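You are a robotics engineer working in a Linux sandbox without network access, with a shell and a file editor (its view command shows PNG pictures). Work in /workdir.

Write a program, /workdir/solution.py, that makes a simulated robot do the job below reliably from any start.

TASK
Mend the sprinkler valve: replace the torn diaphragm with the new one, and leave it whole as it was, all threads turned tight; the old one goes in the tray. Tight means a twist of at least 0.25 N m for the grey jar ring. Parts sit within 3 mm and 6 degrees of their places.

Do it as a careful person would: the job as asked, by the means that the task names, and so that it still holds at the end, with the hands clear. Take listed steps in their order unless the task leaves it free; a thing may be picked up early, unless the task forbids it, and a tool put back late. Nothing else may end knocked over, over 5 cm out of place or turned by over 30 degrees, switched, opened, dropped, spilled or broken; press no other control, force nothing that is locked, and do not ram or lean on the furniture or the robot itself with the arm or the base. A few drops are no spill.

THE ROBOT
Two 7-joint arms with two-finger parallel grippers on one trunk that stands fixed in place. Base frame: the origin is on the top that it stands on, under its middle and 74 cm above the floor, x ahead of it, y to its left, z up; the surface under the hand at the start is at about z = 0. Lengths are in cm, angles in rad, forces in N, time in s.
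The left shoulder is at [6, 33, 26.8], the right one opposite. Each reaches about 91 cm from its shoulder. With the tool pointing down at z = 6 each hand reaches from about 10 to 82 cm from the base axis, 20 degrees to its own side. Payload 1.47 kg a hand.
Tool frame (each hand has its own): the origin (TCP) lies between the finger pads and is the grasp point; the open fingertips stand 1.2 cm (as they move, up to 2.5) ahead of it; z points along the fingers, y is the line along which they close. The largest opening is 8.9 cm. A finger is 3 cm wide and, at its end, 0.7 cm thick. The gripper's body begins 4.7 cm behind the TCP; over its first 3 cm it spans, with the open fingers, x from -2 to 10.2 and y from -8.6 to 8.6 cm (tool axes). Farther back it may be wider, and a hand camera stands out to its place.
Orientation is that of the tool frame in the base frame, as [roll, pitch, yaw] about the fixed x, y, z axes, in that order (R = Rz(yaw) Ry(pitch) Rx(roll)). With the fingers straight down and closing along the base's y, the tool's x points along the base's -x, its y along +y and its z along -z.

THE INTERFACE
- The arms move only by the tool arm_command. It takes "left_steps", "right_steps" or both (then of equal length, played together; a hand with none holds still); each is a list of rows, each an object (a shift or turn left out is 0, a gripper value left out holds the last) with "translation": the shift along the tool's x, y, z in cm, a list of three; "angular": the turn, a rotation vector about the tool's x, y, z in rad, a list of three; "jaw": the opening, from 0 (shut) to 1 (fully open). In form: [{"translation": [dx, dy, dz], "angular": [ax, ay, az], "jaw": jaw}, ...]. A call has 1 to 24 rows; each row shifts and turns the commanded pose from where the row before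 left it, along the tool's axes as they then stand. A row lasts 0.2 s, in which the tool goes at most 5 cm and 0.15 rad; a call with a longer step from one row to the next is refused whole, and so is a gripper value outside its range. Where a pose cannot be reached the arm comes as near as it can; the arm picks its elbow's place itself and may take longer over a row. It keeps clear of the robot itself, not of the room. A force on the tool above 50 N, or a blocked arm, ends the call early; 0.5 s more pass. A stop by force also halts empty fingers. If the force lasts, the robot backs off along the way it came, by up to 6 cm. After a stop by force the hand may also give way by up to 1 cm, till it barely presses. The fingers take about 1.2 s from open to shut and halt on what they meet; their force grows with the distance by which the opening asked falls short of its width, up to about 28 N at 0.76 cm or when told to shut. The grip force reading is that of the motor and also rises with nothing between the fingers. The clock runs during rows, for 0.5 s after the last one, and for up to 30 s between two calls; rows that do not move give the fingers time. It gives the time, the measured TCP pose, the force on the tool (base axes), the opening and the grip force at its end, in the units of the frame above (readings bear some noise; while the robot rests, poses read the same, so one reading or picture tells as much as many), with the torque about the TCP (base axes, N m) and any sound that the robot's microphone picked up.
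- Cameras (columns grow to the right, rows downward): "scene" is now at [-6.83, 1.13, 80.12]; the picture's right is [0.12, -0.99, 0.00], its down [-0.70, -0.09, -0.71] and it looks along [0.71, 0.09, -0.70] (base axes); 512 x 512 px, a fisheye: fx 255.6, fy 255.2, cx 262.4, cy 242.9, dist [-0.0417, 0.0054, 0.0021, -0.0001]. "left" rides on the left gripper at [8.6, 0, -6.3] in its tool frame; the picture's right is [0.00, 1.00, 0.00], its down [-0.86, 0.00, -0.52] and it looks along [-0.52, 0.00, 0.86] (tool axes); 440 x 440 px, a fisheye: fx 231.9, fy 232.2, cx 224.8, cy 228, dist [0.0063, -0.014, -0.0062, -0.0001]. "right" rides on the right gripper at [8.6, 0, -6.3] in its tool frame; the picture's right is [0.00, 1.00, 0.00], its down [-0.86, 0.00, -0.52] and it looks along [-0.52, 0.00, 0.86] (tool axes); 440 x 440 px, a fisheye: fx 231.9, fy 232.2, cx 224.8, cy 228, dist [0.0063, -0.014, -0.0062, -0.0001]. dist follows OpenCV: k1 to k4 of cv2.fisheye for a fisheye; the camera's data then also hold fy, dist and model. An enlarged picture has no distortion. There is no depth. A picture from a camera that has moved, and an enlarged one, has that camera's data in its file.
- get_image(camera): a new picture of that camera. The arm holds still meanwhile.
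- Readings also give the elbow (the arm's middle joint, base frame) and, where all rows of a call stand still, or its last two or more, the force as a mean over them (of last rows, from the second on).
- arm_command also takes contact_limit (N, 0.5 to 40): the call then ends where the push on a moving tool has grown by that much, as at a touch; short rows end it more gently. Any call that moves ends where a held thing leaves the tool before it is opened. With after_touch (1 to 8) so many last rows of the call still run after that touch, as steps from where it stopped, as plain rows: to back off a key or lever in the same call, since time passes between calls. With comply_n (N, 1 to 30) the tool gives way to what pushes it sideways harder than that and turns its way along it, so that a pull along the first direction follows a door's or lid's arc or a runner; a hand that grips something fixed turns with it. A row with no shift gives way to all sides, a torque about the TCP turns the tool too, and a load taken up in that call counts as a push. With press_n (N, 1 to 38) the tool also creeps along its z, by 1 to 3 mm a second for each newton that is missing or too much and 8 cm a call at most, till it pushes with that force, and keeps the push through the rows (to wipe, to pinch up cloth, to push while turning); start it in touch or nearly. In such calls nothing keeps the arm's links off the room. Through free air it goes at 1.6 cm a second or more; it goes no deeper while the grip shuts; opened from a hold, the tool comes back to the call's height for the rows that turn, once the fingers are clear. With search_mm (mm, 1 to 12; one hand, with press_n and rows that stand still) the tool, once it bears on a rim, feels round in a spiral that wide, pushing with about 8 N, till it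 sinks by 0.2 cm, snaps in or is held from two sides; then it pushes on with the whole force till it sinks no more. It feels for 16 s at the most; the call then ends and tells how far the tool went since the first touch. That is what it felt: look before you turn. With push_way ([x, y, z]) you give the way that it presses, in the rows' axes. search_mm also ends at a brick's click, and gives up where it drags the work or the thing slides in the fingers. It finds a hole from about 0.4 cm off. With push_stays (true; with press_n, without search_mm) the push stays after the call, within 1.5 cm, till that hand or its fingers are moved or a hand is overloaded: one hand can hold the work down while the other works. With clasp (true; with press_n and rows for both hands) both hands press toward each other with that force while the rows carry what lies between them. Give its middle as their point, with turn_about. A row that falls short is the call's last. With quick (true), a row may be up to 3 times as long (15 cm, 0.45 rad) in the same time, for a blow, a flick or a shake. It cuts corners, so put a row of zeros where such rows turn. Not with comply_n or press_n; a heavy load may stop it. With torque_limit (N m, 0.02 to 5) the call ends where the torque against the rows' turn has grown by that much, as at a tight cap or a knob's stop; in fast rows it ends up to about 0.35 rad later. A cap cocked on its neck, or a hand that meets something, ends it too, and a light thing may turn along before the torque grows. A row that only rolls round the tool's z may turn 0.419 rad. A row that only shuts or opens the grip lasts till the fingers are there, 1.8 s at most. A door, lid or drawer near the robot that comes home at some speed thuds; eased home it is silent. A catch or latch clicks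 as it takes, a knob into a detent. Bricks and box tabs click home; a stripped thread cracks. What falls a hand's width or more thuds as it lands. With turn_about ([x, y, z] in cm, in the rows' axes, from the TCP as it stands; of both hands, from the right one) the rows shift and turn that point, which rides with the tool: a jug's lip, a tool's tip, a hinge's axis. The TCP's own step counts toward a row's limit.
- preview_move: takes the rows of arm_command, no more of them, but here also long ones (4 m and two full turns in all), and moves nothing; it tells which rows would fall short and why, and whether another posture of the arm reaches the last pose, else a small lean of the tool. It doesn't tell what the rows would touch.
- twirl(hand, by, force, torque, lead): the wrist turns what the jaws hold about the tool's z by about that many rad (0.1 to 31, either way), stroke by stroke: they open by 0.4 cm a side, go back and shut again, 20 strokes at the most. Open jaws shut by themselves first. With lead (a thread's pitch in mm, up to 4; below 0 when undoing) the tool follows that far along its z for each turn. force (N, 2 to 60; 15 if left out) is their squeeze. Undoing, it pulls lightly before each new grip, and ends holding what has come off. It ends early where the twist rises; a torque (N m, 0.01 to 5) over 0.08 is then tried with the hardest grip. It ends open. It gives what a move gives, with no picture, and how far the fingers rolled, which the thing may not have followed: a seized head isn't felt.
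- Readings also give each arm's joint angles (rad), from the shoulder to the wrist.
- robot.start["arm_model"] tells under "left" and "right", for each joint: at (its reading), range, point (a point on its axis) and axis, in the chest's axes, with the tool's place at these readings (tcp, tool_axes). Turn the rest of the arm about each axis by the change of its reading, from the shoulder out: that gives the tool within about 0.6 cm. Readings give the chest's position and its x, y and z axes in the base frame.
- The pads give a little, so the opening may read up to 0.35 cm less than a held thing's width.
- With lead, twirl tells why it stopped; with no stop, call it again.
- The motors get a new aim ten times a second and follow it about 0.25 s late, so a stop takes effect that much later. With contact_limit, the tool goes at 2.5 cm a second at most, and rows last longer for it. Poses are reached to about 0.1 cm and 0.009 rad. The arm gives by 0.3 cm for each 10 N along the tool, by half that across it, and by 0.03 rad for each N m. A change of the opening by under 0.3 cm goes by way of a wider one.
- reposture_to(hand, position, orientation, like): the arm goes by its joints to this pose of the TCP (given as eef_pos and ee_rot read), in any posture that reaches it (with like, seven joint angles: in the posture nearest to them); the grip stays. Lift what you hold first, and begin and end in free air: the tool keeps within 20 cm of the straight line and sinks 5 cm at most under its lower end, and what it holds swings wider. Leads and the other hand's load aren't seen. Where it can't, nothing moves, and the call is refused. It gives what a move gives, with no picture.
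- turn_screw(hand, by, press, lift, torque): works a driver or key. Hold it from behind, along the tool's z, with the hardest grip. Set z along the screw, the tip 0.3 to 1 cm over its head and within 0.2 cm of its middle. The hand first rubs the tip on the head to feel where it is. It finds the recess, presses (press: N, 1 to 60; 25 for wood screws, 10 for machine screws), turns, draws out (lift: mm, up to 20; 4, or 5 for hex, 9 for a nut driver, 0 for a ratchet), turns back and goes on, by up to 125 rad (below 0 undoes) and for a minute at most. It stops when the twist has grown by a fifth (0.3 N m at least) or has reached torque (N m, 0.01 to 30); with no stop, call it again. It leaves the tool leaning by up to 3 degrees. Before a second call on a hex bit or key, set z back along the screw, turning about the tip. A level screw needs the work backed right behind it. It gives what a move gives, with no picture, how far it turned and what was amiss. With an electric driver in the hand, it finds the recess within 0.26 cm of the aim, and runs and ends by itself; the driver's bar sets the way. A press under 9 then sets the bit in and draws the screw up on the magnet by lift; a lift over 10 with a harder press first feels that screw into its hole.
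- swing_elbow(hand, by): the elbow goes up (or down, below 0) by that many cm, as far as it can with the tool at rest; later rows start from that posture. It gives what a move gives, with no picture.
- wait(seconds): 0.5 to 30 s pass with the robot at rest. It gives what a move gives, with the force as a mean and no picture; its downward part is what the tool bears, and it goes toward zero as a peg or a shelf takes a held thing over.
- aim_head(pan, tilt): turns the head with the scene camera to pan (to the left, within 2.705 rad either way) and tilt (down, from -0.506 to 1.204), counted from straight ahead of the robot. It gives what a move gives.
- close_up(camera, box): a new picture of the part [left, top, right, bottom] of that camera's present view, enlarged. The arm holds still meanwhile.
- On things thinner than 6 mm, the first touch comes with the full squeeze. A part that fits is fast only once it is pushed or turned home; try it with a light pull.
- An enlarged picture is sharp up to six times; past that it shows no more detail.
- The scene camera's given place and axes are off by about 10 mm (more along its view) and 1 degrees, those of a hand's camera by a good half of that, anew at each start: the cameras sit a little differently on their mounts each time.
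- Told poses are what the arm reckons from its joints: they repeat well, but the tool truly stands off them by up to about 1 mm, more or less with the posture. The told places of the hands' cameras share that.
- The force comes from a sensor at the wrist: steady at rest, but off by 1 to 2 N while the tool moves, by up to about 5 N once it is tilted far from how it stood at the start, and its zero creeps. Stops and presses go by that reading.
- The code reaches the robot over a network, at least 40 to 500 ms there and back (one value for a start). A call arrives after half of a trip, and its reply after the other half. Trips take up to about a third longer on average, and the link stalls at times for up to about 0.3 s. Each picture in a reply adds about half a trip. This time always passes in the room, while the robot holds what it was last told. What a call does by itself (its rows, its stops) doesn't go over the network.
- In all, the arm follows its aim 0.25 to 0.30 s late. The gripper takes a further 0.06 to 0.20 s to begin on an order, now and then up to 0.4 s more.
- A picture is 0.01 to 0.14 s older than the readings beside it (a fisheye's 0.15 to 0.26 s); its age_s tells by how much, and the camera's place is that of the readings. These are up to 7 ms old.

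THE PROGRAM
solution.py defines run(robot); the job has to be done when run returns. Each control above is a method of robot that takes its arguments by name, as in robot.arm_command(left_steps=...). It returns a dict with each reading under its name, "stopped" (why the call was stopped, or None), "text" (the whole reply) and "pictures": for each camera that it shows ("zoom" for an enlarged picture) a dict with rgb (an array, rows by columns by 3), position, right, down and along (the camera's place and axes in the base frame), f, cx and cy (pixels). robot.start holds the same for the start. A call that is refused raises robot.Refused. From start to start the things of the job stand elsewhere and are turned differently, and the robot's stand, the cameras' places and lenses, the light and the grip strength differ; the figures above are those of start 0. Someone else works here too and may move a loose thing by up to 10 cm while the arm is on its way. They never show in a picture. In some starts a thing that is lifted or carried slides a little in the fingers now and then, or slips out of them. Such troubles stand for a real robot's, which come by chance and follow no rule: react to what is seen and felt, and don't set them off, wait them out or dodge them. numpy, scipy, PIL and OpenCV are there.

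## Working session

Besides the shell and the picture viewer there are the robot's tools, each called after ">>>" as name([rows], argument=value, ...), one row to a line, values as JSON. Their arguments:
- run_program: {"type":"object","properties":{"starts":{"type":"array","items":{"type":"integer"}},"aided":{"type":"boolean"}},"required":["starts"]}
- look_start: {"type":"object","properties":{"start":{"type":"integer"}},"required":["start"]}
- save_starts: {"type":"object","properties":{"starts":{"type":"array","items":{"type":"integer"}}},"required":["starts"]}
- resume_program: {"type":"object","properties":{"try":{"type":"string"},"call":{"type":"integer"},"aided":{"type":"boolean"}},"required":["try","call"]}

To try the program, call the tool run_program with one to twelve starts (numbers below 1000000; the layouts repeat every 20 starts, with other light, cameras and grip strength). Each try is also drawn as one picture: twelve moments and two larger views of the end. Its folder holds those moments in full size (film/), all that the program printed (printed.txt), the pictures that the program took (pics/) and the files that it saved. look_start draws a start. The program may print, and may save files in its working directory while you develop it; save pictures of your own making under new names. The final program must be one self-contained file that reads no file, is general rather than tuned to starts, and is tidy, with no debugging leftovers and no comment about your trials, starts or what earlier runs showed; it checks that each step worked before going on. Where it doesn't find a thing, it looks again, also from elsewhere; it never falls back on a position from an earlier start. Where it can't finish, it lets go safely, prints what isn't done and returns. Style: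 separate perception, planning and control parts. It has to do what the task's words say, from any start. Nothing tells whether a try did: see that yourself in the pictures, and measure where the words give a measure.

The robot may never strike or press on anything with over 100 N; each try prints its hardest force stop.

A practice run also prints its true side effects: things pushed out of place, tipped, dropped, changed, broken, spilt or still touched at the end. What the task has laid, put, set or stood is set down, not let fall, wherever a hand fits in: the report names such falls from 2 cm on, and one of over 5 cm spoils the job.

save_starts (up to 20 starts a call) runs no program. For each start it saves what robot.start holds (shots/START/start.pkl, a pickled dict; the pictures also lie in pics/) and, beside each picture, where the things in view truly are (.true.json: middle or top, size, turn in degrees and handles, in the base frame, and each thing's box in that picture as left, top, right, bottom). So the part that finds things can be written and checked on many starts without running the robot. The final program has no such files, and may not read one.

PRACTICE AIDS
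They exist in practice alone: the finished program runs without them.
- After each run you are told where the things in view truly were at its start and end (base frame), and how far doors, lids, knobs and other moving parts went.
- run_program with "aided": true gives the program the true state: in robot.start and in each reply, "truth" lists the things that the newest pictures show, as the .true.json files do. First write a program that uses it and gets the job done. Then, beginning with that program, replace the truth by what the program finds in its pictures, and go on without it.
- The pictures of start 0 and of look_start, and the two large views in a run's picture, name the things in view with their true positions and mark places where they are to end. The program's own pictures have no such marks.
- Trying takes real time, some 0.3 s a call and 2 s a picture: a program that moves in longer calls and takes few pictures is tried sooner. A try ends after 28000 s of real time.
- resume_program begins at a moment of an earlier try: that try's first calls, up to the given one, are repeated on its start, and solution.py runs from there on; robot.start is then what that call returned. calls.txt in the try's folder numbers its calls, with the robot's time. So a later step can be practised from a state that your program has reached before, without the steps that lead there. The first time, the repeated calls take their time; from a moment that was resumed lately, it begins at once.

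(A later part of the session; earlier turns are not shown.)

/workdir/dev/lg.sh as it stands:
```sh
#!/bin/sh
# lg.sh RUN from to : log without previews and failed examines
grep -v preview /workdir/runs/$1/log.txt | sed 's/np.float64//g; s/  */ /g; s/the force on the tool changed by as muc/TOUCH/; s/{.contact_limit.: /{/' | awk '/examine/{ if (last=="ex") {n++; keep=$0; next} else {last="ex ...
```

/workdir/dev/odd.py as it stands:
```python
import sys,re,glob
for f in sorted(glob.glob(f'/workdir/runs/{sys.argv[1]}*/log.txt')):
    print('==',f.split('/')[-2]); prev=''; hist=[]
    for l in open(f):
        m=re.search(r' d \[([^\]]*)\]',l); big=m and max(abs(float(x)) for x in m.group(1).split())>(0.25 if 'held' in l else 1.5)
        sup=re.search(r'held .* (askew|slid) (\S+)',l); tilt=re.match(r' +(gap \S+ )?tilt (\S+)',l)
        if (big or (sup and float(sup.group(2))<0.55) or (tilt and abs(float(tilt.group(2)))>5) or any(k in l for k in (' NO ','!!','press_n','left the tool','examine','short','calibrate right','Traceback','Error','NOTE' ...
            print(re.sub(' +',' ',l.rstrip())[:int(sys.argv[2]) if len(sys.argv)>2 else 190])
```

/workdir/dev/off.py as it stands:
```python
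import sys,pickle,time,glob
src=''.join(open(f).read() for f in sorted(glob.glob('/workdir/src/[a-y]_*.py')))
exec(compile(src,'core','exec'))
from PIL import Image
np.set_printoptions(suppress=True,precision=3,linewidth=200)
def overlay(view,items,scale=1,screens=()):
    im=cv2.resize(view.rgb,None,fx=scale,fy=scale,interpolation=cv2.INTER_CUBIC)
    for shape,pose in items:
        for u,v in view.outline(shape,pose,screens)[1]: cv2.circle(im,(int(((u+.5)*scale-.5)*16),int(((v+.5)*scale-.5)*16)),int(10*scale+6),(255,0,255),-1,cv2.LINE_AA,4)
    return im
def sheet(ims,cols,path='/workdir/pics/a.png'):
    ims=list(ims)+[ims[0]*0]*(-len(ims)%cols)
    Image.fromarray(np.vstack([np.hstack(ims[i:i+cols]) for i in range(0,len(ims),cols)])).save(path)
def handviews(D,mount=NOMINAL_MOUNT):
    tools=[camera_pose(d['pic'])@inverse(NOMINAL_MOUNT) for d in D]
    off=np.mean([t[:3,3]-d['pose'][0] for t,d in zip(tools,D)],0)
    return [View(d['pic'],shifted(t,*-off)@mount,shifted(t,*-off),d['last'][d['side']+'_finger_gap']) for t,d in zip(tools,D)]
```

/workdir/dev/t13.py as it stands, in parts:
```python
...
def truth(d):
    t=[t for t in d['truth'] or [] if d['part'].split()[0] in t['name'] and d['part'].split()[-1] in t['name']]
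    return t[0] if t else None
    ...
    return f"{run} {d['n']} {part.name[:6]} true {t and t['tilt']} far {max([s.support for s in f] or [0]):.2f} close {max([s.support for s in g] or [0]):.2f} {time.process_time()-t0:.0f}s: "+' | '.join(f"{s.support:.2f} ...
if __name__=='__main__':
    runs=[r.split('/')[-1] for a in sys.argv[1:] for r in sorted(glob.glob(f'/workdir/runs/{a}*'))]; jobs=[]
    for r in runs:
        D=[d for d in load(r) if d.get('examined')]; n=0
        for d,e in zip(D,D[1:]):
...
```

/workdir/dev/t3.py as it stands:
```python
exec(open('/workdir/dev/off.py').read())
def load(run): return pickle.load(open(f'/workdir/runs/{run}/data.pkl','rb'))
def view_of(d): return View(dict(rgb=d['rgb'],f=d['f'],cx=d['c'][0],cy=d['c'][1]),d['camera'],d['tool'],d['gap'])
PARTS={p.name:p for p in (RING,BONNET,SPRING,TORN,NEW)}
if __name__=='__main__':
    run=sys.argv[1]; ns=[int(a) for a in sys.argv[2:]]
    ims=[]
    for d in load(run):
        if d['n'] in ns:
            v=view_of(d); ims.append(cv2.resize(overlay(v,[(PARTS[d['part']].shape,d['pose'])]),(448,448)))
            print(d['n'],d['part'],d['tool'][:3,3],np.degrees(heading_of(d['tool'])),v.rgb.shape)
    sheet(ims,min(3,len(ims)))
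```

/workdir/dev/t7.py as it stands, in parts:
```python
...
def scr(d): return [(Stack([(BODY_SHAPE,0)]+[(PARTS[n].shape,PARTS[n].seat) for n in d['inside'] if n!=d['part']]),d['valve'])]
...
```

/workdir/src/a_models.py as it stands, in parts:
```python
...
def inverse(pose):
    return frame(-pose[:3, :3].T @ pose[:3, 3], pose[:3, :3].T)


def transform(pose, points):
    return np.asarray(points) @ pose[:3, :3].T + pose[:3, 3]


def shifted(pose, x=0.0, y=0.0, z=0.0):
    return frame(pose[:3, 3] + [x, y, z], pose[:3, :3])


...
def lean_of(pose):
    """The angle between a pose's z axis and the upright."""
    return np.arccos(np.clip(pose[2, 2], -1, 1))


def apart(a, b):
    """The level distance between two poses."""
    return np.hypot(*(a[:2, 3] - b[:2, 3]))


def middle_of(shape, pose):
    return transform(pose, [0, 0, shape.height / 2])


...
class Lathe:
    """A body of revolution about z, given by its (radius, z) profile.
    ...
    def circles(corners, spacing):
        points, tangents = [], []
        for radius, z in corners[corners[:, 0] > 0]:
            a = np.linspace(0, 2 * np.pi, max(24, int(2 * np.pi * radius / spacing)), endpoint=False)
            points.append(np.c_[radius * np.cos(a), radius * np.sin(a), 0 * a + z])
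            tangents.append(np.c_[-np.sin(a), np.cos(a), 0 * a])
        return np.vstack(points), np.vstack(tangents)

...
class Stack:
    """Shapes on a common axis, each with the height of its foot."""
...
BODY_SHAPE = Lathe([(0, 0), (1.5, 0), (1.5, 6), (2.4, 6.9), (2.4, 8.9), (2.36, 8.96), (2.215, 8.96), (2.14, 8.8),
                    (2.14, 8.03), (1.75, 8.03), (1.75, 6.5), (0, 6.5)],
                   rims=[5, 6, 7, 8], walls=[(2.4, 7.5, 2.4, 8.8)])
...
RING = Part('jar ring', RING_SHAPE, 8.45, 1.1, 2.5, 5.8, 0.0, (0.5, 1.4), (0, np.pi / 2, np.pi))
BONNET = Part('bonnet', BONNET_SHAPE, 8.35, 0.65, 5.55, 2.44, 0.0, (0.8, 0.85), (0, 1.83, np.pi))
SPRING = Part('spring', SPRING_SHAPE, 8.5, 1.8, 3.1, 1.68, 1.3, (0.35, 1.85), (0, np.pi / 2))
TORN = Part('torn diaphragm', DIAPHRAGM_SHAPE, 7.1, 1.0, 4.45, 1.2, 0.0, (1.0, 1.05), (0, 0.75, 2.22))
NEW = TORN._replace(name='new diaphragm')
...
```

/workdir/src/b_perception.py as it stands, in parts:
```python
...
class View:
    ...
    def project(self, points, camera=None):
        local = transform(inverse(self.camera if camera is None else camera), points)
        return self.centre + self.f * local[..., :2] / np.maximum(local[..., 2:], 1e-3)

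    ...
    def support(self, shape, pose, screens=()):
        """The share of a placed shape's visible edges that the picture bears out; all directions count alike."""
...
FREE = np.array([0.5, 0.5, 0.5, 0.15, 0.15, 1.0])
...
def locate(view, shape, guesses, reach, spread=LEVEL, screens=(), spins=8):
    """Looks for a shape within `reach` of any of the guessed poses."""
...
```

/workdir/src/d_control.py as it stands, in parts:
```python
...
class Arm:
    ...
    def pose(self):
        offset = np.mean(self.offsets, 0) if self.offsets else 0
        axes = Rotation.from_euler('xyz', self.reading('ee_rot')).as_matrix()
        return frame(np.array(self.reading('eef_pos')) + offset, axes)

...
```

>>> run_program(starts=[0,2,8,9,11,13,3,4,6,10,12,14], aided=true)

```text
start 0: the program ran to its end; ended at 601 s after 411 calls; force stops 0; side effects: zv worn was dropped, not set down; picture: runs/028_start0/film.png
truly, at the start (base frame, cm): new diaphragm middle [17.5, 2.5, 1.6], turned 87.0 degrees; green valve bonnet middle [27.5, 11.0, 11.1], turned -90.0 degrees; grey jar ring middle [27.5, 11.0, 8.7], turned -90.0 degrees; scrap tray top [33.0, -12.5, 0.4], turned -90.0 degrees; valve leaflet middle [53.7, 2.7, 13.3], turned -91.0 degrees; tray middle [33.0, -12.5, 1.2], turned -90.0 degrees; orange grommet middle [33.0, -25.0, 1.9], turned -90.0 degrees; saddle washer middle [27.5, -25.0, 1.7], turned -90.0 degrees; washer board middle [27.5, -25.0, 0.8], turned -90.0 degrees; saddle washer middle [22.0, -25.0, 1.7], turned -90.0 degrees; saddle bolt middle [33.5, -32.5, 1.5], turned -90.0 degrees
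truly, at the end (base frame, cm): new diaphragm middle [27.5, 11.0, 8.7], turned 96.0 degrees; green valve bonnet middle [27.5, 11.0, 11.1], turned -90.0 degrees; grey jar ring middle [27.5, 11.0, 8.7], turned 115.0 degrees; torn diaphragm middle [33.5, -12.4, 2.0], turned -65.0 degrees; scrap tray top [33.0, -12.5, 0.4], turned -90.0 degrees; saddle leaflet middle [55.9, -54.0, 13.3], turned -90.0 degrees; drilled pipe middle [37.6, -54.0, 2.5], turned -90.0 degrees; pipe rest middle [37.5, -54.0, 1.1], turned -90.0 degrees; saddle bolt middle [33.5, -38.0, 1.5], turned -90.0 degrees; saddle bolt middle [33.5, -32.5, 1.5], turned -90.0 degrees; saddle outlet middle [22.5, -73.0, 2.2], turned -90.0 degrees; lower saddle half middle [22.5, -34.5, 1.0], turned -90.0 degrees
take out the bonnet: the jar ring slipped out of the fingers
take out the torn diaphragm: the torn diaphragm caught on the valve
put the torn diaphragm in the tray: the torn diaphragm slipped out of the fingers
put in the jar ring: the jar ring could not be picked up
The valve is mended and the torn diaphragm is in the tray.

start 2: the program ran to its end; ended at 652 s after 374 calls; force stops 0; side effects: zv worn was dropped, not set down; picture: runs/028_start2/film.png
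truly, at the start (base frame, cm): new diaphragm middle [8.5, 6.4, 1.6], turned 159.0 degrees; green valve bonnet middle [27.5, 16.0, 11.1], turned -90.0 degrees; grey jar ring middle [27.5, 16.0, 8.7], turned -90.0 degrees; scrap tray top [17.5, -6.9, 0.4], turned 148.0 degrees; valve leaflet middle [46.4, 21.7, 13.3], turned -80.0 degrees; orange grommet middle [33.0, -20.0, 1.9], turned -90.0 degrees; saddle washer middle [27.5, -20.0, 1.7], turned -90.0 degrees; washer board middle [27.5, -20.0, 0.8], turned -90.0 degrees; tray middle [17.5, -6.9, 1.2], turned 148.0 degrees; saddle bolt middle [33.5, -27.5, 1.5], turned -90.0 degrees; saddle washer middle [22.0, -20.0, 1.7], turned -90.0 degrees
truly, at the end (base frame, cm): new diaphragm middle [27.5, 16.0, 8.7], turned -168.0 degrees; green valve bonnet middle [27.5, 16.0, 11.1], turned -91.0 degrees; grey jar ring middle [27.5, 16.0, 8.7], turned 93.0 degrees; torn diaphragm middle [17.3, -6.6, 2.0], turned -164.0 degrees; scrap tray top [17.5, -6.9, 0.4], turned 148.0 degrees; saddle leaflet middle [55.9, -49.0, 13.3], turned -90.0 degrees; drilled pipe middle [37.6, -49.0, 2.5], turned -90.0 degrees; pipe rest middle [37.5, -49.0, 1.1], turned -90.0 degrees; saddle bolt middle [33.5, -33.0, 1.5], turned -90.0 degrees; saddle outlet middle [22.5, -68.0, 2.2], turned -90.0 degrees; valve leaflet middle [46.4, 21.7, 13.3], turned -80.0 degrees; saddle bolt middle [33.5, -27.5, 1.5], turned -90.0 degrees
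take out the bonnet: the jar ring slipped out of the fingers
take out the torn diaphragm: the torn diaphragm caught on the valve
put the torn diaphragm in the tray: the torn diaphragm slipped out of the fingers
The valve is mended and the torn diaphragm is in the tray.

start 8: the program ran to its end; ended at 525 s after 367 calls; force stops 0; side effects: none; picture: runs/028_start8/film.png
truly, at the start (base frame, cm): new diaphragm middle [14.8, 2.9, 1.6], turned -62.0 degrees; green valve bonnet middle [22.5, 16.0, 11.1], turned -90.0 degrees; grey jar ring middle [22.5, 16.0, 8.7], turned -90.0 degrees; scrap tray top [12.8, -9.2, 0.4], turned 160.0 degrees; valve leaflet middle [41.6, 25.3, 13.3], turned -76.0 degrees; orange grommet middle [28.0, -20.0, 1.9], turned -90.0 degrees; saddle washer middle [22.5, -20.0, 1.7], turned -90.0 degrees
truly, at the end (base frame, cm): new diaphragm middle [22.5, 16.0, 8.7], turned -121.0 degrees; green valve bonnet middle [22.5, 16.0, 11.1], turned -90.0 degrees; grey jar ring middle [22.5, 16.0, 8.7], turned -37.0 degrees; torn diaphragm middle [13.0, -9.0, 2.0], turned -153.0 degrees; scrap tray top [12.8, -9.2, 0.4], turned 160.0 degrees; saddle leaflet middle [50.9, -49.0, 13.3], turned -90.0 degrees; drilled pipe middle [32.6, -49.0, 2.5], turned -90.0 degrees; pipe rest middle [32.5, -49.0, 1.1], turned -90.0 degrees; valve leaflet middle [41.6, 25.3, 13.3], turned -76.0 degrees; saddle bolt middle [28.5, -33.0, 1.5], turned -90.0 degrees; saddle outlet middle [17.5, -68.0, 2.2], turned -90.0 degrees
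take out the bonnet: the jar ring slipped out of the fingers
take out the torn diaphragm: the torn diaphragm caught on the valve
The valve is mended and the torn diaphragm is in the tray.

start 9: the program ran to its end; ended at 575 s after 381 calls; force stops 0; side effects: zv worn was dropped, not set down; picture: runs/028_start9/film.png
truly, at the start (base frame, cm): new diaphragm middle [38.8, -7.5, 1.6], turned -168.0 degrees; green valve bonnet middle [32.5, 6.0, 11.1], turned -90.0 degrees; grey jar ring middle [32.5, 6.0, 8.7], turned -90.0 degrees; scrap tray top [21.3, -16.3, 0.4], turned 78.0 degrees; orange grommet middle [38.0, -30.0, 1.9], turned -90.0 degrees; saddle washer middle [32.5, -30.0, 1.7], turned -90.0 degrees; saddle washer middle [27.0, -30.0, 1.7], turned -90.0 degrees; washer board middle [32.5, -30.0, 0.8], turned -90.0 degrees; tray middle [21.3, -16.3, 1.2], turned 78.0 degrees; saddle bolt middle [38.5, -37.5, 1.5], turned -90.0 degrees; valve leaflet middle [59.1, 0.0, 13.3], turned -94.0 degrees; lower saddle half middle [27.5, -39.5, 1.0], turned -90.0 degrees; saddle bolt middle [38.5, -43.0, 1.5], turned -90.0 degrees
truly, at the end (base frame, cm): new diaphragm middle [32.5, 6.0, 8.7], turned 169.0 degrees; green valve bonnet middle [32.5, 6.0, 11.1], turned -89.0 degrees; grey jar ring middle [32.5, 6.0, 8.7], turned 8.0 degrees; torn diaphragm middle [21.1, -16.3, 2.0], turned -82.0 degrees; scrap tray top [21.3, -16.3, 0.4], turned 78.0 degrees; drilled pipe middle [42.6, -59.0, 2.5], turned -90.0 degrees; saddle leaflet middle [60.9, -59.0, 13.3], turned -90.0 degrees; pipe rest middle [42.5, -59.0, 1.1], turned -90.0 degrees; saddle bolt middle [38.5, -43.0, 1.5], turned -90.0 degrees; saddle bolt middle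 [38.5, -37.5, 1.5], turned -90.0 degrees; lower saddle half middle [27.5, -39.5, 1.0], turned -90.0 degrees; orange grommet middle [38.0, -30.0, 1.9], turned -90.0 degrees; saddle washer middle [32.5, -30.0, 1.7], turned -90.0 degrees; washer board middle [32.5, -30.0, 0.8], turned -90.0 degrees; saddle washer middle [27.0, -30.0, 1.7], turned -90.0 degrees; saddle outlet middle [27.5, -78.0, 2.2], turned -90.0 degrees
take out the bonnet: the jar ring slipped out of the fingers
take out the torn diaphragm: the torn diaphragm caught on the valve
put the torn diaphragm in the tray: the torn diaphragm slipped out of the fingers
The valve is mended and the torn diaphragm is in the tray.

start 11: the program ran to its end; ended at 743 s after 549 calls; force stops 0; side effects: none; picture: runs/028_start11/film.png
truly, at the start (base frame, cm): new diaphragm middle [10.0, 1.4, 1.6], turned 136.0 degrees; green valve bonnet middle [22.5, 6.0, 11.1], turned -90.0 degrees; grey jar ring middle [22.5, 6.0, 8.7], turned -90.0 degrees; scrap tray top [17.6, -17.8, 0.4], turned 20.0 degrees; valve leaflet middle [49.9, -2.3, 13.3], turned -90.0 degrees; orange grommet middle [28.0, -30.0, 1.9], turned -90.0 degrees; tray middle [17.6, -17.8, 1.2], turned 20.0 degrees; saddle washer middle [22.5, -30.0, 1.7], turned -90.0 degrees; washer board middle [22.5, -30.0, 0.8], turned -90.0 degrees
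truly, at the end (base frame, cm): new diaphragm middle [22.5, 6.0, 8.7], turned 87.0 degrees; green valve bonnet middle [22.5, 5.9, 11.1], turned -91.0 degrees; grey jar ring middle [22.5, 6.0, 8.7], turned 55.0 degrees; torn diaphragm middle [17.8, -18.0, 2.0], turned -109.0 degrees; scrap tray top [17.6, -17.8, 0.4], turned 20.0 degrees; saddle leaflet middle [50.9, -59.0, 13.3], turned -90.0 degrees; drilled pipe middle [32.6, -59.0, 2.5], turned -90.0 degrees; pipe rest middle [32.5, -59.0, 1.1], turned -90.0 degrees; saddle bolt middle [28.5, -43.0, 1.5], turned -90.0 degrees; saddle bolt middle [28.5, -37.5, 1.5], turned -90.0 degrees; orange grommet middle [28.0, -30.0, 1.9], turned -90.0 degrees
take out the bonnet: the jar ring slipped out of the fingers
take out the torn diaphragm: the torn diaphragm caught on the valve
put in the jar ring: the jar ring slipped out of the fingers
The valve is mended and the torn diaphragm is in the tray.

start 13: the program ran to its end; ended at 588 s after 405 calls; force stops 0; side effects: zv worn was dropped, not set down; picture: runs/028_start13/film.png
truly, at the start (base frame, cm): new diaphragm middle [24.1, -4.0, 1.6], turned -27.0 degrees; green valve bonnet middle [32.5, 6.0, 11.1], turned -90.0 degrees; grey jar ring middle [32.5, 6.0, 8.7], turned -90.0 degrees; scrap tray top [38.0, -17.5, 0.4], turned -90.0 degrees; tray middle [38.0, -17.5, 1.2], turned -90.0 degrees; valve leaflet middle [59.0, -2.0, 13.3], turned -81.0 degrees; orange grommet middle [38.0, -30.0, 1.9], turned -90.0 degrees; saddle washer middle [32.5, -30.0, 1.7], turned -90.0 degrees; washer board middle [32.5, -30.0, 0.8], turned -90.0 degrees; saddle washer middle [27.0, -30.0, 1.7], turned -90.0 degrees; saddle bolt middle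 [38.5, -37.5, 1.5], turned -90.0 degrees; lower saddle half middle [27.5, -39.5, 1.0], turned -90.0 degrees; saddle bolt middle [38.5, -43.0, 1.5], turned -90.0 degrees
truly, at the end (base frame, cm): new diaphragm middle [32.5, 6.0, 8.7], turned -35.0 degrees; green valve bonnet middle [32.5, 6.0, 11.1], turned -92.0 degrees; grey jar ring middle [32.5, 6.0, 8.7], turned 76.0 degrees; torn diaphragm middle [37.9, -17.6, 2.0], turned -45.0 degrees; scrap tray top [38.0, -17.5, 0.4], turned -90.0 degrees; drilled pipe middle [42.6, -59.0, 2.5], turned -90.0 degrees; saddle leaflet middle [60.9, -59.0, 13.3], turned -90.0 degrees; pipe rest middle [42.5, -59.0, 1.1], turned -90.0 degrees; saddle bolt middle [38.5, -43.0, 1.5], turned -90.0 degrees; saddle bolt middle [38.5, -37.5, 1.5], turned -90.0 degrees; lower saddle half middle [27.5, -39.5, 1.0], turned -90.0 degrees; orange grommet middle [38.0, -30.0, 1.9], turned -90.0 degrees; saddle washer middle [32.5, -30.0, 1.7], turned -90.0 degrees; washer board middle [32.5, -30.0, 0.8], turned -90.0 degrees; saddle washer middle [27.0, -30.0, 1.7], turned -90.0 degrees; saddle outlet middle [27.5, -78.0, 2.2], turned -90.0 degrees
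take out the bonnet: the jar ring slipped out of the fingers
take out the torn diaphragm: the torn diaphragm caught on the valve
put the torn diaphragm in the tray: the torn diaphragm slipped out of the fingers
The valve is mended and the torn diaphragm is in the tray.

start 3: the program ran to its end; ended at 982 s after 603 calls; force stops 0; side effects: none; picture: runs/028_start3/film.png
truly, at the start (base frame, cm): new diaphragm middle [18.6, 4.8, 1.6], turned 42.0 degrees; green valve bonnet middle [27.5, 16.0, 11.1], turned -90.0 degrees; grey jar ring middle [27.5, 16.0, 8.7], turned -90.0 degrees; scrap tray top [33.0, -7.5, 0.4], turned -90.0 degrees; tray middle [33.0, -7.5, 1.2], turned -90.0 degrees; orange grommet middle [33.0, -20.0, 1.9], turned -90.0 degrees; saddle washer middle [27.5, -20.0, 1.7], turned -90.0 degrees; saddle washer middle [22.0, -20.0, 1.7], turned -90.0 degrees; washer board middle [27.5, -20.0, 0.8], turned -90.0 degrees; valve leaflet middle [54.7, 20.3, 13.3], turned -85.0 degrees; saddle bolt middle [33.5, -27.5, 1.5], turned -90.0 degrees
truly, at the end (base frame, cm): new diaphragm middle [27.5, 16.0, 8.7], turned 41.0 degrees; green valve bonnet middle [27.5, 16.0, 11.1], turned -95.0 degrees; grey jar ring middle [27.5, 16.0, 8.7], turned -129.0 degrees; torn diaphragm middle [32.8, -7.5, 2.0], turned -65.0 degrees; scrap tray top [33.0, -7.5, 0.4], turned -90.0 degrees; saddle leaflet middle [55.9, -49.0, 13.3], turned -90.0 degrees; drilled pipe middle [37.6, -49.0, 2.5], turned -90.0 degrees; pipe rest middle [37.5, -49.0, 1.1], turned -90.0 degrees; saddle bolt middle [33.5, -33.0, 1.5], turned -90.0 degrees; saddle outlet middle [22.5, -68.0, 2.2], turned -90.0 degrees
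take out the bonnet: the jar ring slipped out of the fingers
take out the spring: the bonnet slipped out of the fingers
take out the spring: the spring caught on the valve
The valve is mended and the torn diaphragm is in the tray.

start 4: the program ran to its end; ended at 538 s after 370 calls; force stops 0; side effects: zv worn was dropped, not set down; picture: runs/028_start4/film.png
truly, at the start (base frame, cm): new diaphragm middle [34.6, 6.6, 1.6], turned 142.0 degrees; green valve bonnet middle [27.5, 11.0, 11.1], turned -90.0 degrees; grey jar ring middle [27.5, 11.0, 8.7], turned -90.0 degrees; scrap tray top [13.6, -7.9, 0.4], turned 86.0 degrees; orange grommet middle [33.0, -25.0, 1.9], turned -90.0 degrees; valve leaflet middle [52.4, 19.3, 13.3], turned -81.0 degrees; saddle washer middle [27.5, -25.0, 1.7], turned -90.0 degrees; washer board middle [27.5, -25.0, 0.8], turned -90.0 degrees; saddle washer middle [22.0, -25.0, 1.7], turned -90.0 degrees; tray middle [13.6, -7.9, 1.2], turned 86.0 degrees; saddle bolt middle [33.5, -32.5, 1.5], turned -90.0 degrees
truly, at the end (base frame, cm): new diaphragm middle [27.5, 11.0, 8.7], turned 97.0 degrees; green valve bonnet middle [27.6, 11.0, 11.1], turned -90.0 degrees; grey jar ring middle [27.5, 11.0, 8.7], turned -74.0 degrees; torn diaphragm middle [15.0, -7.7, 2.0], turned -51.0 degrees; scrap tray top [13.6, -7.9, 0.4], turned 86.0 degrees; saddle leaflet middle [55.9, -54.0, 13.3], turned -90.0 degrees; drilled pipe middle [37.6, -54.0, 2.5], turned -90.0 degrees; pipe rest middle [37.5, -54.0, 1.1], turned -90.0 degrees; saddle bolt middle [33.5, -38.0, 1.5], turned -90.0 degrees; saddle bolt middle [33.5, -32.5, 1.5], turned -90.0 degrees; saddle outlet middle [22.5, -73.0, 2.2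], turned -90.0 degrees; lower saddle half middle [22.5, -34.5, 1.0], turned -90.0 degrees
take out the bonnet: the jar ring slipped out of the fingers
take out the torn diaphragm: the torn diaphragm caught on the valve
put the torn diaphragm in the tray: the torn diaphragm slipped out of the fingers
The valve is mended and the torn diaphragm is in the tray.

start 6: the program ran to its end; ended at 696 s after 501 calls; force stops 0; side effects: zv worn is still touched; zv worn was dropped, not set down; picture: runs/028_start6/film.png
truly, at the start (base frame, cm): new diaphragm middle [32.7, -3.4, 1.6], turned -143.0 degrees; green valve bonnet middle [32.5, 16.0, 11.1], turned -90.0 degrees; grey jar ring middle [32.5, 16.0, 8.7], turned -90.0 degrees; scrap tray top [21.8, -9.5, 0.4], turned 99.0 degrees; tray middle [21.8, -9.5, 1.2], turned 99.0 degrees; saddle washer middle [32.5, -20.0, 1.7], turned -90.0 degrees; orange grommet middle [38.0, -20.0, 1.9], turned -90.0 degrees; saddle washer middle [27.0, -20.0, 1.7], turned -90.0 degrees; washer board middle [32.5, -20.0, 0.8], turned -90.0 degrees; valve leaflet middle [59.0, 14.1, 13.3], turned -85.0 degrees; saddle bolt middle [38.5, -27.5, 1.5], turned -90.0 degrees; lower saddle half middle [27.5, -29.5, 1.0], turned -90.0 degrees
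truly, at the end (base frame, cm): new diaphragm middle [32.5, 16.1, 8.7], turned -130.0 degrees; green valve bonnet middle [32.5, 16.0, 11.1], turned -152.0 degrees; grey jar ring middle [32.5, 16.0, 8.7], turned -31.0 degrees; torn diaphragm middle [13.6, -30.7, 1.9], turned -27.0 degrees; scrap tray top [21.8, -9.5, 0.4], turned 99.0 degrees; drilled pipe middle [42.6, -49.0, 2.5], turned -90.0 degrees; saddle leaflet middle [60.9, -49.0, 13.3], turned -90.0 degrees; pipe rest middle [42.5, -49.0, 1.1], turned -90.0 degrees; saddle outlet middle [27.5, -68.0, 2.2], turned -90.0 degrees; saddle bolt middle [38.5, -33.0, 1.5], turned -90.0 degrees; saddle bolt middle [38.5, -27.5, 1.5], turned -90.0 degrees; lower saddle half middle [27.5, -29.5, 1.0], turned -90.0 degrees
take out the bonnet: the jar ring slipped out of the fingers
take out the torn diaphragm: the torn diaphragm caught on the valve
put the torn diaphragm in the tray: the torn diaphragm slipped out of the fingers
put the torn diaphragm in the tray: the torn diaphragm could not be picked up
put the torn diaphragm in the tray: the torn diaphragm could not be picked up
put the torn diaphragm in the tray: the torn diaphragm could not be picked up
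Not done: put the torn diaphragm in the tray

start 10: the program ran to its end; ended at 1062 s after 791 calls; force stops 0; side effects: zv worn was dropped, not set down; picture: runs/028_start10/film.png
truly, at the start (base frame, cm): new diaphragm middle [9.2, -12.5, 1.6], turned 19.0 degrees; green valve bonnet middle [27.5, 11.0, 11.1], turned -90.0 degrees; grey jar ring middle [27.5, 11.0, 8.7], turned -90.0 degrees; scrap tray top [33.0, -12.5, 0.4], turned -90.0 degrees; valve leaflet middle [48.6, 17.5, 13.3], turned -80.0 degrees; tray middle [33.0, -12.5, 1.2], turned -90.0 degrees; orange grommet middle [33.0, -25.0, 1.9], turned -90.0 degrees; saddle washer middle [27.5, -25.0, 1.7], turned -90.0 degrees; washer board middle [27.5, -25.0, 0.8], turned -90.0 degrees; saddle washer middle [22.0, -25.0, 1.7], turned -90.0 degrees; saddle bolt middle [33.5, -32.5, 1.5], turned -90.0 degrees
truly, at the end (base frame, cm): new diaphragm middle [27.5, 11.0, 8.7], turned 32.0 degrees; green valve bonnet middle [27.5, 11.0, 11.2], turned -89.0 degrees; grey jar ring middle [16.3, -28.6, 1.0], turned 176.0 degrees; torn diaphragm middle [33.0, -12.1, 2.0], turned -63.0 degrees; scrap tray top [33.0, -12.5, 0.4], turned -90.0 degrees; saddle leaflet middle [55.9, -54.0, 13.3], turned -90.0 degrees; drilled pipe middle [37.6, -54.0, 2.5], turned -90.0 degrees; pipe rest middle [37.5, -54.0, 1.1], turned -90.0 degrees; saddle bolt middle [33.5, -38.0, 1.5], turned -90.0 degrees; saddle bolt middle [33.5, -32.5, 1.5], turned -90.0 degrees; saddle outlet middle [22.5, -73.0, 2.2], turned -90.0 degrees; lower saddle half middle [22.5, -34.5, 1.0], turned -90.0 degrees
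take out the bonnet: the jar ring slipped out of the fingers
find the jar ring: the jar ring was not found
find the jar ring: the jar ring was not found
find the jar ring: the jar ring was not found
take out the torn diaphragm: the torn diaphragm caught on the valve
put the torn diaphragm in the tray: the torn diaphragm slipped out of the fingers
put in the jar ring: the jar ring could not be picked up
put in the jar ring: the jar ring could not be picked up
put in the jar ring: the jar ring could not be picked up
put in the jar ring: the jar ring could not be picked up
Not done: put in the jar ring; tighten the ring; check the tray

start 12: the program ran to its end; ended at 724 s after 483 calls; force stops 0; side effects: none; picture: runs/028_start12/film.png
truly, at the start (base frame, cm): new diaphragm middle [23.7, -4.3, 1.6], turned -105.0 degrees; green valve bonnet middle [32.5, 16.0, 11.1], turned -90.0 degrees; grey jar ring middle [32.5, 16.0, 8.7], turned -90.0 degrees; scrap tray top [36.7, -4.0, 0.4], turned -144.0 degrees; tray middle [36.7, -4.0, 1.2], turned -144.0 degrees; valve leaflet middle [58.7, 2.1, 13.3], turned -91.0 degrees; saddle washer middle [32.5, -20.0, 1.7], turned -90.0 degrees; orange grommet middle [38.0, -20.0, 1.9], turned -90.0 degrees; saddle washer middle [27.0, -20.0, 1.7], turned -90.0 degrees; washer board middle [32.5, -20.0, 0.8], turned -90.0 degrees
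truly, at the end (base frame, cm): new diaphragm middle [32.6, 16.0, 8.7], turned -72.0 degrees; green valve bonnet middle [32.5, 15.9, 11.1], turned -90.0 degrees; grey jar ring middle [32.5, 16.0, 8.7], turned -162.0 degrees; torn diaphragm middle [36.5, -4.1, 2.0], turned -107.0 degrees; scrap tray top [36.7, -4.0, 0.4], turned -144.0 degrees; saddle leaflet middle [60.9, -49.0, 13.3], turned -90.0 degrees; drilled pipe middle [42.6, -49.0, 2.5], turned -90.0 degrees; pipe rest middle [42.5, -49.0, 1.1], turned -90.0 degrees; saddle outlet middle [27.5, -68.0, 2.2], turned -90.0 degrees
take out the bonnet: the jar ring slipped out of the fingers
take out the torn diaphragm: the torn diaphragm caught on the valve
put in the jar ring: the jar ring slipped out of the fingers
The valve is mended and the torn diaphragm is in the tray.

start 14: the program ran to its end; ended at 324 s after 251 calls; force stops 0; side effects: zv worn was dropped, not set down; picture: runs/028_start14/film.png
truly, at the start (base frame, cm): new diaphragm middle [20.6, 5.8, 1.6], turned 32.0 degrees; green valve bonnet middle [27.5, 11.0, 11.1], turned -90.0 degrees; grey jar ring middle [27.5, 11.0, 8.7], turned -90.0 degrees; scrap tray top [33.0, -12.5, 0.4], turned -90.0 degrees; valve leaflet middle [48.8, 18.0, 13.3], turned -95.0 degrees; tray middle [33.0, -12.5, 1.2], turned -90.0 degrees; orange grommet middle [33.0, -25.0, 1.9], turned -90.0 degrees
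truly, at the end (base frame, cm): new diaphragm middle [20.6, 5.8, 1.6], turned 32.0 degrees; valve spring middle [35.2, 7.8, 1.1], turned 160.0 degrees; green valve bonnet middle [32.6, 31.3, 2.9], turned 9.0 degrees; grey jar ring middle [24.2, -7.0, 1.0], turned -52.0 degrees; torn diaphragm middle [40.2, -6.6, 1.6], turned -112.0 degrees; scrap tray top [33.0, -12.7, 0.4], turned -91.0 degrees; saddle leaflet middle [55.9, -54.0, 13.3], turned -90.0 degrees; drilled pipe middle [37.6, -54.0, 2.5], turned -90.0 degrees; pipe rest middle [37.5, -54.0, 1.1], turned -90.0 degrees; saddle bolt middle [33.5, -38.0, 1.5], turned -90.0 degrees; saddle bolt middle [33.5, -32.5, 1.5], turned -90.0 degrees; saddle outlet middle [22.5, -73.0, 2.2], turned -90.0 degrees; lower saddle half middle [22.5, -34.5, 1.0], turned -90.0 degrees
take out the bonnet: the jar ring slipped out of the fingers
take out the spring: the bonnet slipped out of the fingers
put the torn diaphragm in the tray: the torn diaphragm slipped out of the fingers
take out the torn diaphragm: the torn diaphragm is not seated
take out the torn diaphragm: the torn diaphragm is not seated
take out the torn diaphragm: the torn diaphragm is not seated
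take out the torn diaphragm: the torn diaphragm is not seated
Not done: take out the torn diaphragm; put the torn diaphragm in the tray; put in the new diaphragm; put in the spring; put in the bonnet; put in the jar ring; tighten the ring
```

```bash
cd /workdir; dev/lg.sh 028_start14 14 200 170 | grep -n -i "torn\|NOTE\|fused" | head -50
```

```text
8: fused 0.69 [24.05 -6.87 1.03] lean 0
9: fused 0.68 [24.05 -6.87 1.03] lean 0
10: fused 0.53 [24.07 -6.84 2.84] lean 179 yaw -116
11: fused 0.69 [24.05 -6.87 1.03] lean 0
12: fused 0.68 [24.05 -6.87 1.03] lean 0
42:#165 t236.8 take_from_valve torn diaphragm
43:#170 t245.3 grasp torn diaphragm [27.39 11.14 7.1 ]
44: #173 sight torn diaphragm OK 0.56 [27.27 11.25 7.1 ] d [-0.12 0.11 0. ] lean 0 TRUE [27.4, 11.0, 8.7] foot 7.1 tilt 0
48:NOTE inject drop of torn diaphragm at [27.91 8.59 24.02] tilt 0
50: !! find_tray Dropped the torn diaphragm slipped out of the fingers
51: !! discard Dropped the torn diaphragm slipped out of the fingers
52:#179 t256.0 search torn diaphragm
53: #185 sight torn diaphragm OK 0.5 [27.54 10.96 7.35] d [ 0.15 -0.17 0.25] lean 1 
54:#185 t260.7 take_from_valve torn diaphragm
55:#190 t265.9 grasp torn diaphragm [27.39 11.14 7.1 ]
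57: #195 sight torn diaphragm NO 0.41 [27.59 10.58 7.06] d [ 0.2 -0.56 -0.04] lean 2 
58: !! take_from_valve Trouble the torn diaphragm is not seated
59:#195 t271.1 search torn diaphragm
60: #201 sight torn diaphragm OK 0.55 [27.51 10.99 7.27] d [ 0.12 -0.15 0.17] lean 1 
61:#201 t275.2 take_from_valve torn diaphragm
62:#206 t280.5 grasp torn diaphragm [27.39 11.14 7.1 ]
64: #211 sight torn diaphragm NO 0.42 [27.51 10.61 6.99] d [ 0.12 -0.53 -0.11] lean 0 
65: !! take_from_valve Trouble the torn diaphragm is not seated
66:#211 t285.1 search torn diaphragm
67: #217 sight torn diaphragm OK 0.48 [27.54 10.95 7.33] d [ 0.15 -0.18 0.23] lean 1 
68:#217 t289.2 take_from_valve torn diaphragm
69:#222 t294.4 grasp torn diaphragm [27.39 11.14 7.1 ]
71: #227 sight torn diaphragm NO 0.43 [27.68 10.56 7.12] d [ 0.28 -0.57 0.02] lean 1 
72: !! take_from_valve Trouble the torn diaphragm is not seated
73:#227 t299.4 search torn diaphragm
74: #233 sight torn diaphragm OK 0.48 [27.52 10.98 7.31] d [ 0.13 -0.16 0.21] lean 2 
75:#233 t303.5 take_from_valve torn diaphragm
76:#238 t308.8 grasp torn diaphragm [27.39 11.14 7.1 ]
78: #243 sight torn diaphragm NO 0.4 [27.63 10.56 7.13] d [ 0.24 -0.58 0.03] lean 1 
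79: !! take_from_valve Trouble the torn diaphragm is not seated
80:#243 t314.0 search torn diaphragm
81: #249 sight torn diaphragm OK 0.51 [27.53 10.96 7.3 ] d [ 0.14 -0.18 0.2 ] lean 1 
```

```bash
cd /workdir; python dev/t3.py 028_start14 173 185 195; grep -h "sight torn\|sight new" runs/02[3-8]*/log.txt | awk '{print $3, $5, $6}' | sort | awk '{k=$1" "$2; a[k]=a[k]" "$3} END {for (k in a) print k": "a[k]}' | cut -c1-700
```

```text
173 torn diaphragm [27.378 11.153 11.502] -45.498352532347454 (440, 440, 3)
185 torn diaphragm [27.411 11.184 17.582] -45.5185730109187 (440, 440, 3)
195 torn diaphragm [27.403 11.148 15.603] -45.498352532347454 (440, 440, 3)
torn NO:  0.37 0.38 0.4 0.41 0.41 0.42 0.43 0.44 0.45 0.47
new OK:  0.45 0.49 0.49 0.5 0.5 0.51 0.52 0.52 0.53 0.53 0.53 0.54 0.54 0.55 0.56 0.57 0.57 0.57 0.57 0.58 0.58 0.59 0.59 0.6 0.6 0.6 0.6 0.61 0.63 0.63 0.64 0.65 0.65 0.66 0.66 0.66 0.67 0.67 0.69 0.69 0.7 0.7 0.7 0.7 0.7 0.71 0.71 0.71 0.71 0.71 0.71 0.72 0.72 0.72 0.73 0.74 0.74 0.74 0.74 0.74 0.75 0.75 0.76 0.76 0.76 0.77 0.77 0.78 0.78 0.78 0.78 0.78 0.78 0.78 0.79 0.79 0.79 0.79 0.79 0.79 0.79 0.79 0.79 0.8 0.8 0.8 0.8 0.8 0.8 0.8 0.8 0.8 0.8 0.81 0.81 0.81 0.81 0.81 0.81 0.81 0.82 0.82 0.82 0.82 0.82 0.82 0.83 0.83 0.84 0.84 0.84 0.85 0.85 0.85 0.85 0.86 0.86 0.86 0.86 0.87 0.87 0.88 0.91
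new NO:  0.29 0.31 0.37 0.44 0.45 0.46 0.48
torn OK:  0.46 0.46 0.48 0.48 0.48 0.48 0.49 0.49 0.5 0.5 0.51 0.51 0.51 0.52 0.52 0.52 0.53 0.55 0.55 0.55 0.55 0.55 0.56 0.56 0.56 0.56 0.56 0.57 0.58 0.58 0.58 0.58 0.58 0.58 0.58 0.58 0.59 0.6 0.6 0.6 0.6 0.61 0.62 0.62 0.63 0.63 0.64 0.64 0.66 0.66 0.66 0.67 0.68 0.68 0.68 0.72 0.73 0.73 0.73 0.76 0.76 0.76 0.76 0.76 0.76 0.76 0.77 0.79 0.79 0.79 0.8 0.81 0.81 0.81 0.81 0.82 0.82 0.83 0.83 0.83 0.83 0.83 0.84 0.84 0.84 0.85 0.85 0.85 0.85 0.85 0.85 0.86 0.86 0.86 0.86 0.86 0.86 0.86 0.86 0.86 0.86 0.87 0.87 0.88 0.88 0.88 0.88 0.89 0.89 0.89 0.9 0.91 0.91
```

View /workdir/pics/a.png

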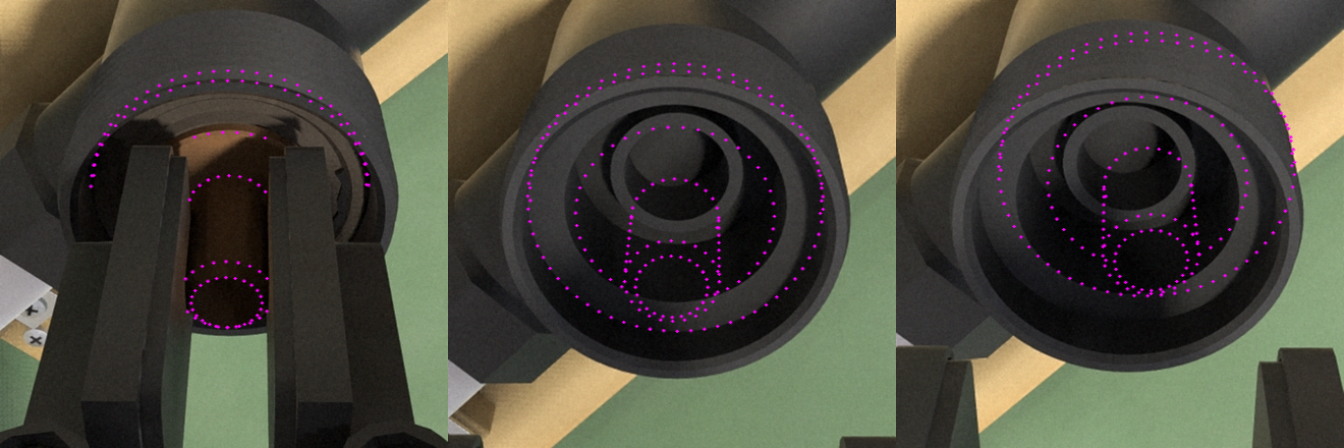

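```bash
cd /workdir; cat > dev/t14.py <<'E'
exec(open('/workdir/dev/t13.py').read().split("def job")[0])
ORDER=[NEW,SPRING,BONNET,RING]
def ratio(v,pose):
    points = transform(pose, Lathe.circles(np.array([[1.0, 1.4], [0.3, 3.2], [0.5, 2.3]]), 0.2)[0])
    red, _, blue = cv2.remap(v.rgb, v.project(points)[None].astype(np.float32), None, cv2.INTER_LINEAR)[0].T + 6.0
    return np.percentile(red/blue,70), np.percentile(blue/red,70)
def job(a):
    run,d=a; part=PARTS[d['part']]; v=view_of(d); t=truth(d); out=[]
    near=t and np.linalg.norm(middle_of(part.shape,d['pose'])-t['centre'])<0.6
    if part in (NEW,TORN) and transform(inverse(d['pose']), v.camera[:3, 3])[2] > 3:
        out.append((f"colour {part.name} {bool(near)}",ratio(v,d['pose'])[part is NEW]))
    if near and part in ORDER[:3] and not d['held'] and apart(d['pose'],d['valve'])<0.5 and d['tool'][2,3]>part.seat+part.grip+3 and part.name in d['inside']:
        nxt=ORDER[ORDER.index(part)+1]; S=[(Stack([(BODY_SHAPE,0)]+[(PARTS[n].shape,PARTS[n].seat) for n in d['inside']]),d['valve'])]
        s=locate(v,nxt.shape,[shifted(d['valve'],z=nxt.seat)],0.5,FREE,S)
        ok=abs(s.pose[2,3]-nxt.seat)<0.3 and lean_of(s.pose)<0.08
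        out.append((f'absent {nxt.name} {ok}',s.support))
        out.append((f'present {part.name}',v.support(part.shape,d['pose'],scr(d))))
    return out
if __name__=='__main__':
    runs=[r.split('/')[-1] for a in sys.argv[1:] for r in sorted(glob.glob(f'/workdir/runs/{a}*'))]
    jobs=[(r,d) for r in runs for d in load(r) if d['part']!='wide' and not d.get('examined')]
    with Pool(8) as p: out=p.map(job,jobs)
    R={}
    for o in out:
        for k,x in o: R.setdefault(k,[]).append(x)
    for k in sorted(R): x=np.sort(R[k]).round(2); print(k,len(x),x[:6],x[-6:])
E
time python dev/t14.py 025 026 027 028
```

```text
Traceback (most recent call last):
  File "/workdir/dev/t14.py", line 1, in <module>
    exec(open('/workdir/dev/t13.py').read().split("def job")[0])
    ~~~~^^^^^^^^^^^^^^^^^^^^^^^^^^^^^^^^^^^^^^^^^^^^^^^^^^^^^^^^
  File "<string>", line 1
    exec(open('/workdir/dev/t7.py').read().split("
                                                 ^
SyntaxError: unterminated string literal (detected at line 1)

real	0m0.041s
user	0m0.028s
sys	0m0.012s
```

```bash
cd /workdir; dev/lg.sh 028_start10 1 300 150 | grep -v "fused\|TOUCH" | sed -n '5,50p'; echo; python dev/odd.py 028_start0 150 | grep -v examine | tail -22
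```

```text
#39 t56.2 unscrew_ring
#84 t141.8 set_down [18.5 -8. 0. ]
NOTE inject drop of jar ring at [20.64 -2.87 20.49] tilt 0.85
 #91 t155.8 left {} [20.62, -2.8, 20.52] F [-0.1, 0.0, 0.2] gap 0.0 injected
 !! set_down Dropped the jar ring slipped out of the fingers
#91 t155.8 search jar ring
 #97 wide [20.75 -2.91] 6
 #98 examine [23.06 2.08 0. ] [0.31 0.3 0.37 0.36] [22.15 2.06 2.64] lean 91 yaw 0 TRUE [16.3, -28.6, 1.0] foot 0.0 tilt 0
   ... 5 more
 #108 examine [31.92 1.98 1.6 ] [0.32 0.31 0.36 0.34] [31.34 0.92 3.76] lean 95 yaw 0 TRUE [16.3, -28.6, 1.0] foot 0.0 tilt 0
 #113 wide [14. -5.15] 5
 #114 examine [ 3.78 -3.03 0. ] [0.32 0.34 0.37 0.36] [ 0.2 -0.88 2.48] lean 90 yaw -32 TRUE [16.3, -28.6, 1.0] foot 0.0 tilt 0
   ... 4 more
 #123 examine [26.82 2.39 1.6 ] [0.29 0.38 0.26 0.47] [26.76 6.13 2.19] lean 177 yaw 162 TRUE [16.3, -28.6, 1.0] foot 0.0 tilt 0
 #128 wide [14. 10.85] 5
 #129 examine [23.2 1.75 0. ] [0.29 0.27 0.41 0.36] [23.97 1.48 2.61] lean 95 yaw -180 TRUE [16.3, -28.6, 1.0] foot 0.0 tilt 0
   ... 3 more
 #133 examine [23.92 1.73 1.6 ] [0.28 0.34 0.38 0.3 ] [23.79 1.87 4.9 ] lean 95 yaw -180 TRUE [16.3, -28.6, 1.0] foot 0.0 tilt 0
 #138 wide [36. -5.15] 6
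 #139 examine [ 32.16 -17.28 0. ] [0.37 0.36 0.44 0.37] [ 28.51 -15.88 2.77] lean 93 yaw 2 TRUE [16.3, -28.6, 1.0] foot 0.0 tilt 0
   ... 4 more
 #144 examine [23.92 1.73 1.6 ] [0.34 0.36 0.34 0.42] [28.06 1.85 0.67] lean 179 yaw 33 TRUE [16.3, -28.6, 1.0] foot 0.0 tilt 0
 #149 wide [36. 10.85] 6
 #150 examine [32.2 14.85 0. ] [0.35 0.25 0.3 0.39] [30.06 18.54 0.21] lean 177 yaw 64 TRUE [16.3, -28.6, 1.0] foot 0.0 tilt 0
   ... 6 more
 #166 examine [24.24 8.21 1.6 ] [0.39 0.38 0.37 0.39] [27.86 7.3 3.03] lean 175 yaw -115 TRUE [16.3, -28.6, 1.0] foot 0.0 tilt 0
 #175 wide [ 36. -23.15] 1
 #176 examine [ 33. -11.5 0.4] [0.36 0.31 0.5 0.39] [ 36.71 -11.15 2.75] lean 94 yaw -0 TRUE [16.3, -28.6, 1.0] foot 0.0 tilt 0
   ... 0 more
 #181 examine [ 36.71 -11.15 0.4 ] [0.38 0.36 0.37 0.36] [ 35.62 -10.19 2.34] lean 17 yaw -9 TRUE [16.3, -28.6, 1.0] foot 0.0 tilt 0
 #184 NOTE low elbow [8.8, 59.01, 41.08] [35.93, 26.98, 23.95] [-3.138, -0.005, -1.454]
 #187 wide [36. 26.85] 4
 #188 examine [32.2 19.65 0. ] [0.36 0.33 0.41 0.37] [31.67 20.11 3.23] lean 92 yaw 2 TRUE [16.3, -28.6, 1.0] foot 0.0 tilt 0
   ... 3 more
 #196 examine [28.68 16.72 1.6 ] [0.36 0.3 0.4 0.39] [27.89 19.93 4.28] lean 89 yaw 178 TRUE [16.3, -28.6, 1.0] foot 0.0 tilt 0
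 !! search Trouble the jar ring was not found
#196 t268.9 search jar ring
 #202 wide [20.75 -2.91] 6
 #203 examine [23.06 2.04 0. ] [0.32 0.26 0.35 0.33] [22.11 1.99 2.44] lean 92 yaw 0 TRUE [16.3, -28.6, 1.0] foot 0.0 tilt 0
   ... 6 more
 #219 examine [31.92 1.98 1.6 ] [0.33 0.31 0.31 0.38] [29.88 -0.69 2.51] lean 178 yaw -94 TRUE [16.3, -28.6, 1.0] foot 0.0 tilt 0
 #224 wide [14. -5.15] 5
 #225 examine [ 3.83 -3.04 0. ] [0.29 0.35 0.4 0.38] [-0.33 -0.62 1.7 ] lean 90 yaw -29 TRUE [16.3, -28.6, 1.0] foot 0.0 tilt 0
   ... 4 more
 #234 examine [26.88 2.42 1.6 ] [0.33 0.34 0.26 0.4 ] [26.74 6.17 2.07] lean 176 yaw 156 TRUE [16.3, -28.6, 1.0] foot 0.0 tilt 0
 #239 wide [14. 10.85] 5

== 028_start0
NOTE inject drop of jar ring at [35.31 7.58 20.44] tilt 0.85
NOTE inject drop of torn diaphragm at [27.48 11.01 11.85] tilt 0
 !! take_from_valve Trouble the torn diaphragm caught on the valve
NOTE inject drop of torn diaphragm at [ 33.35 -12.29 23.95] tilt 0
 !! pick_up Trouble the jar ring could not be picked up
```

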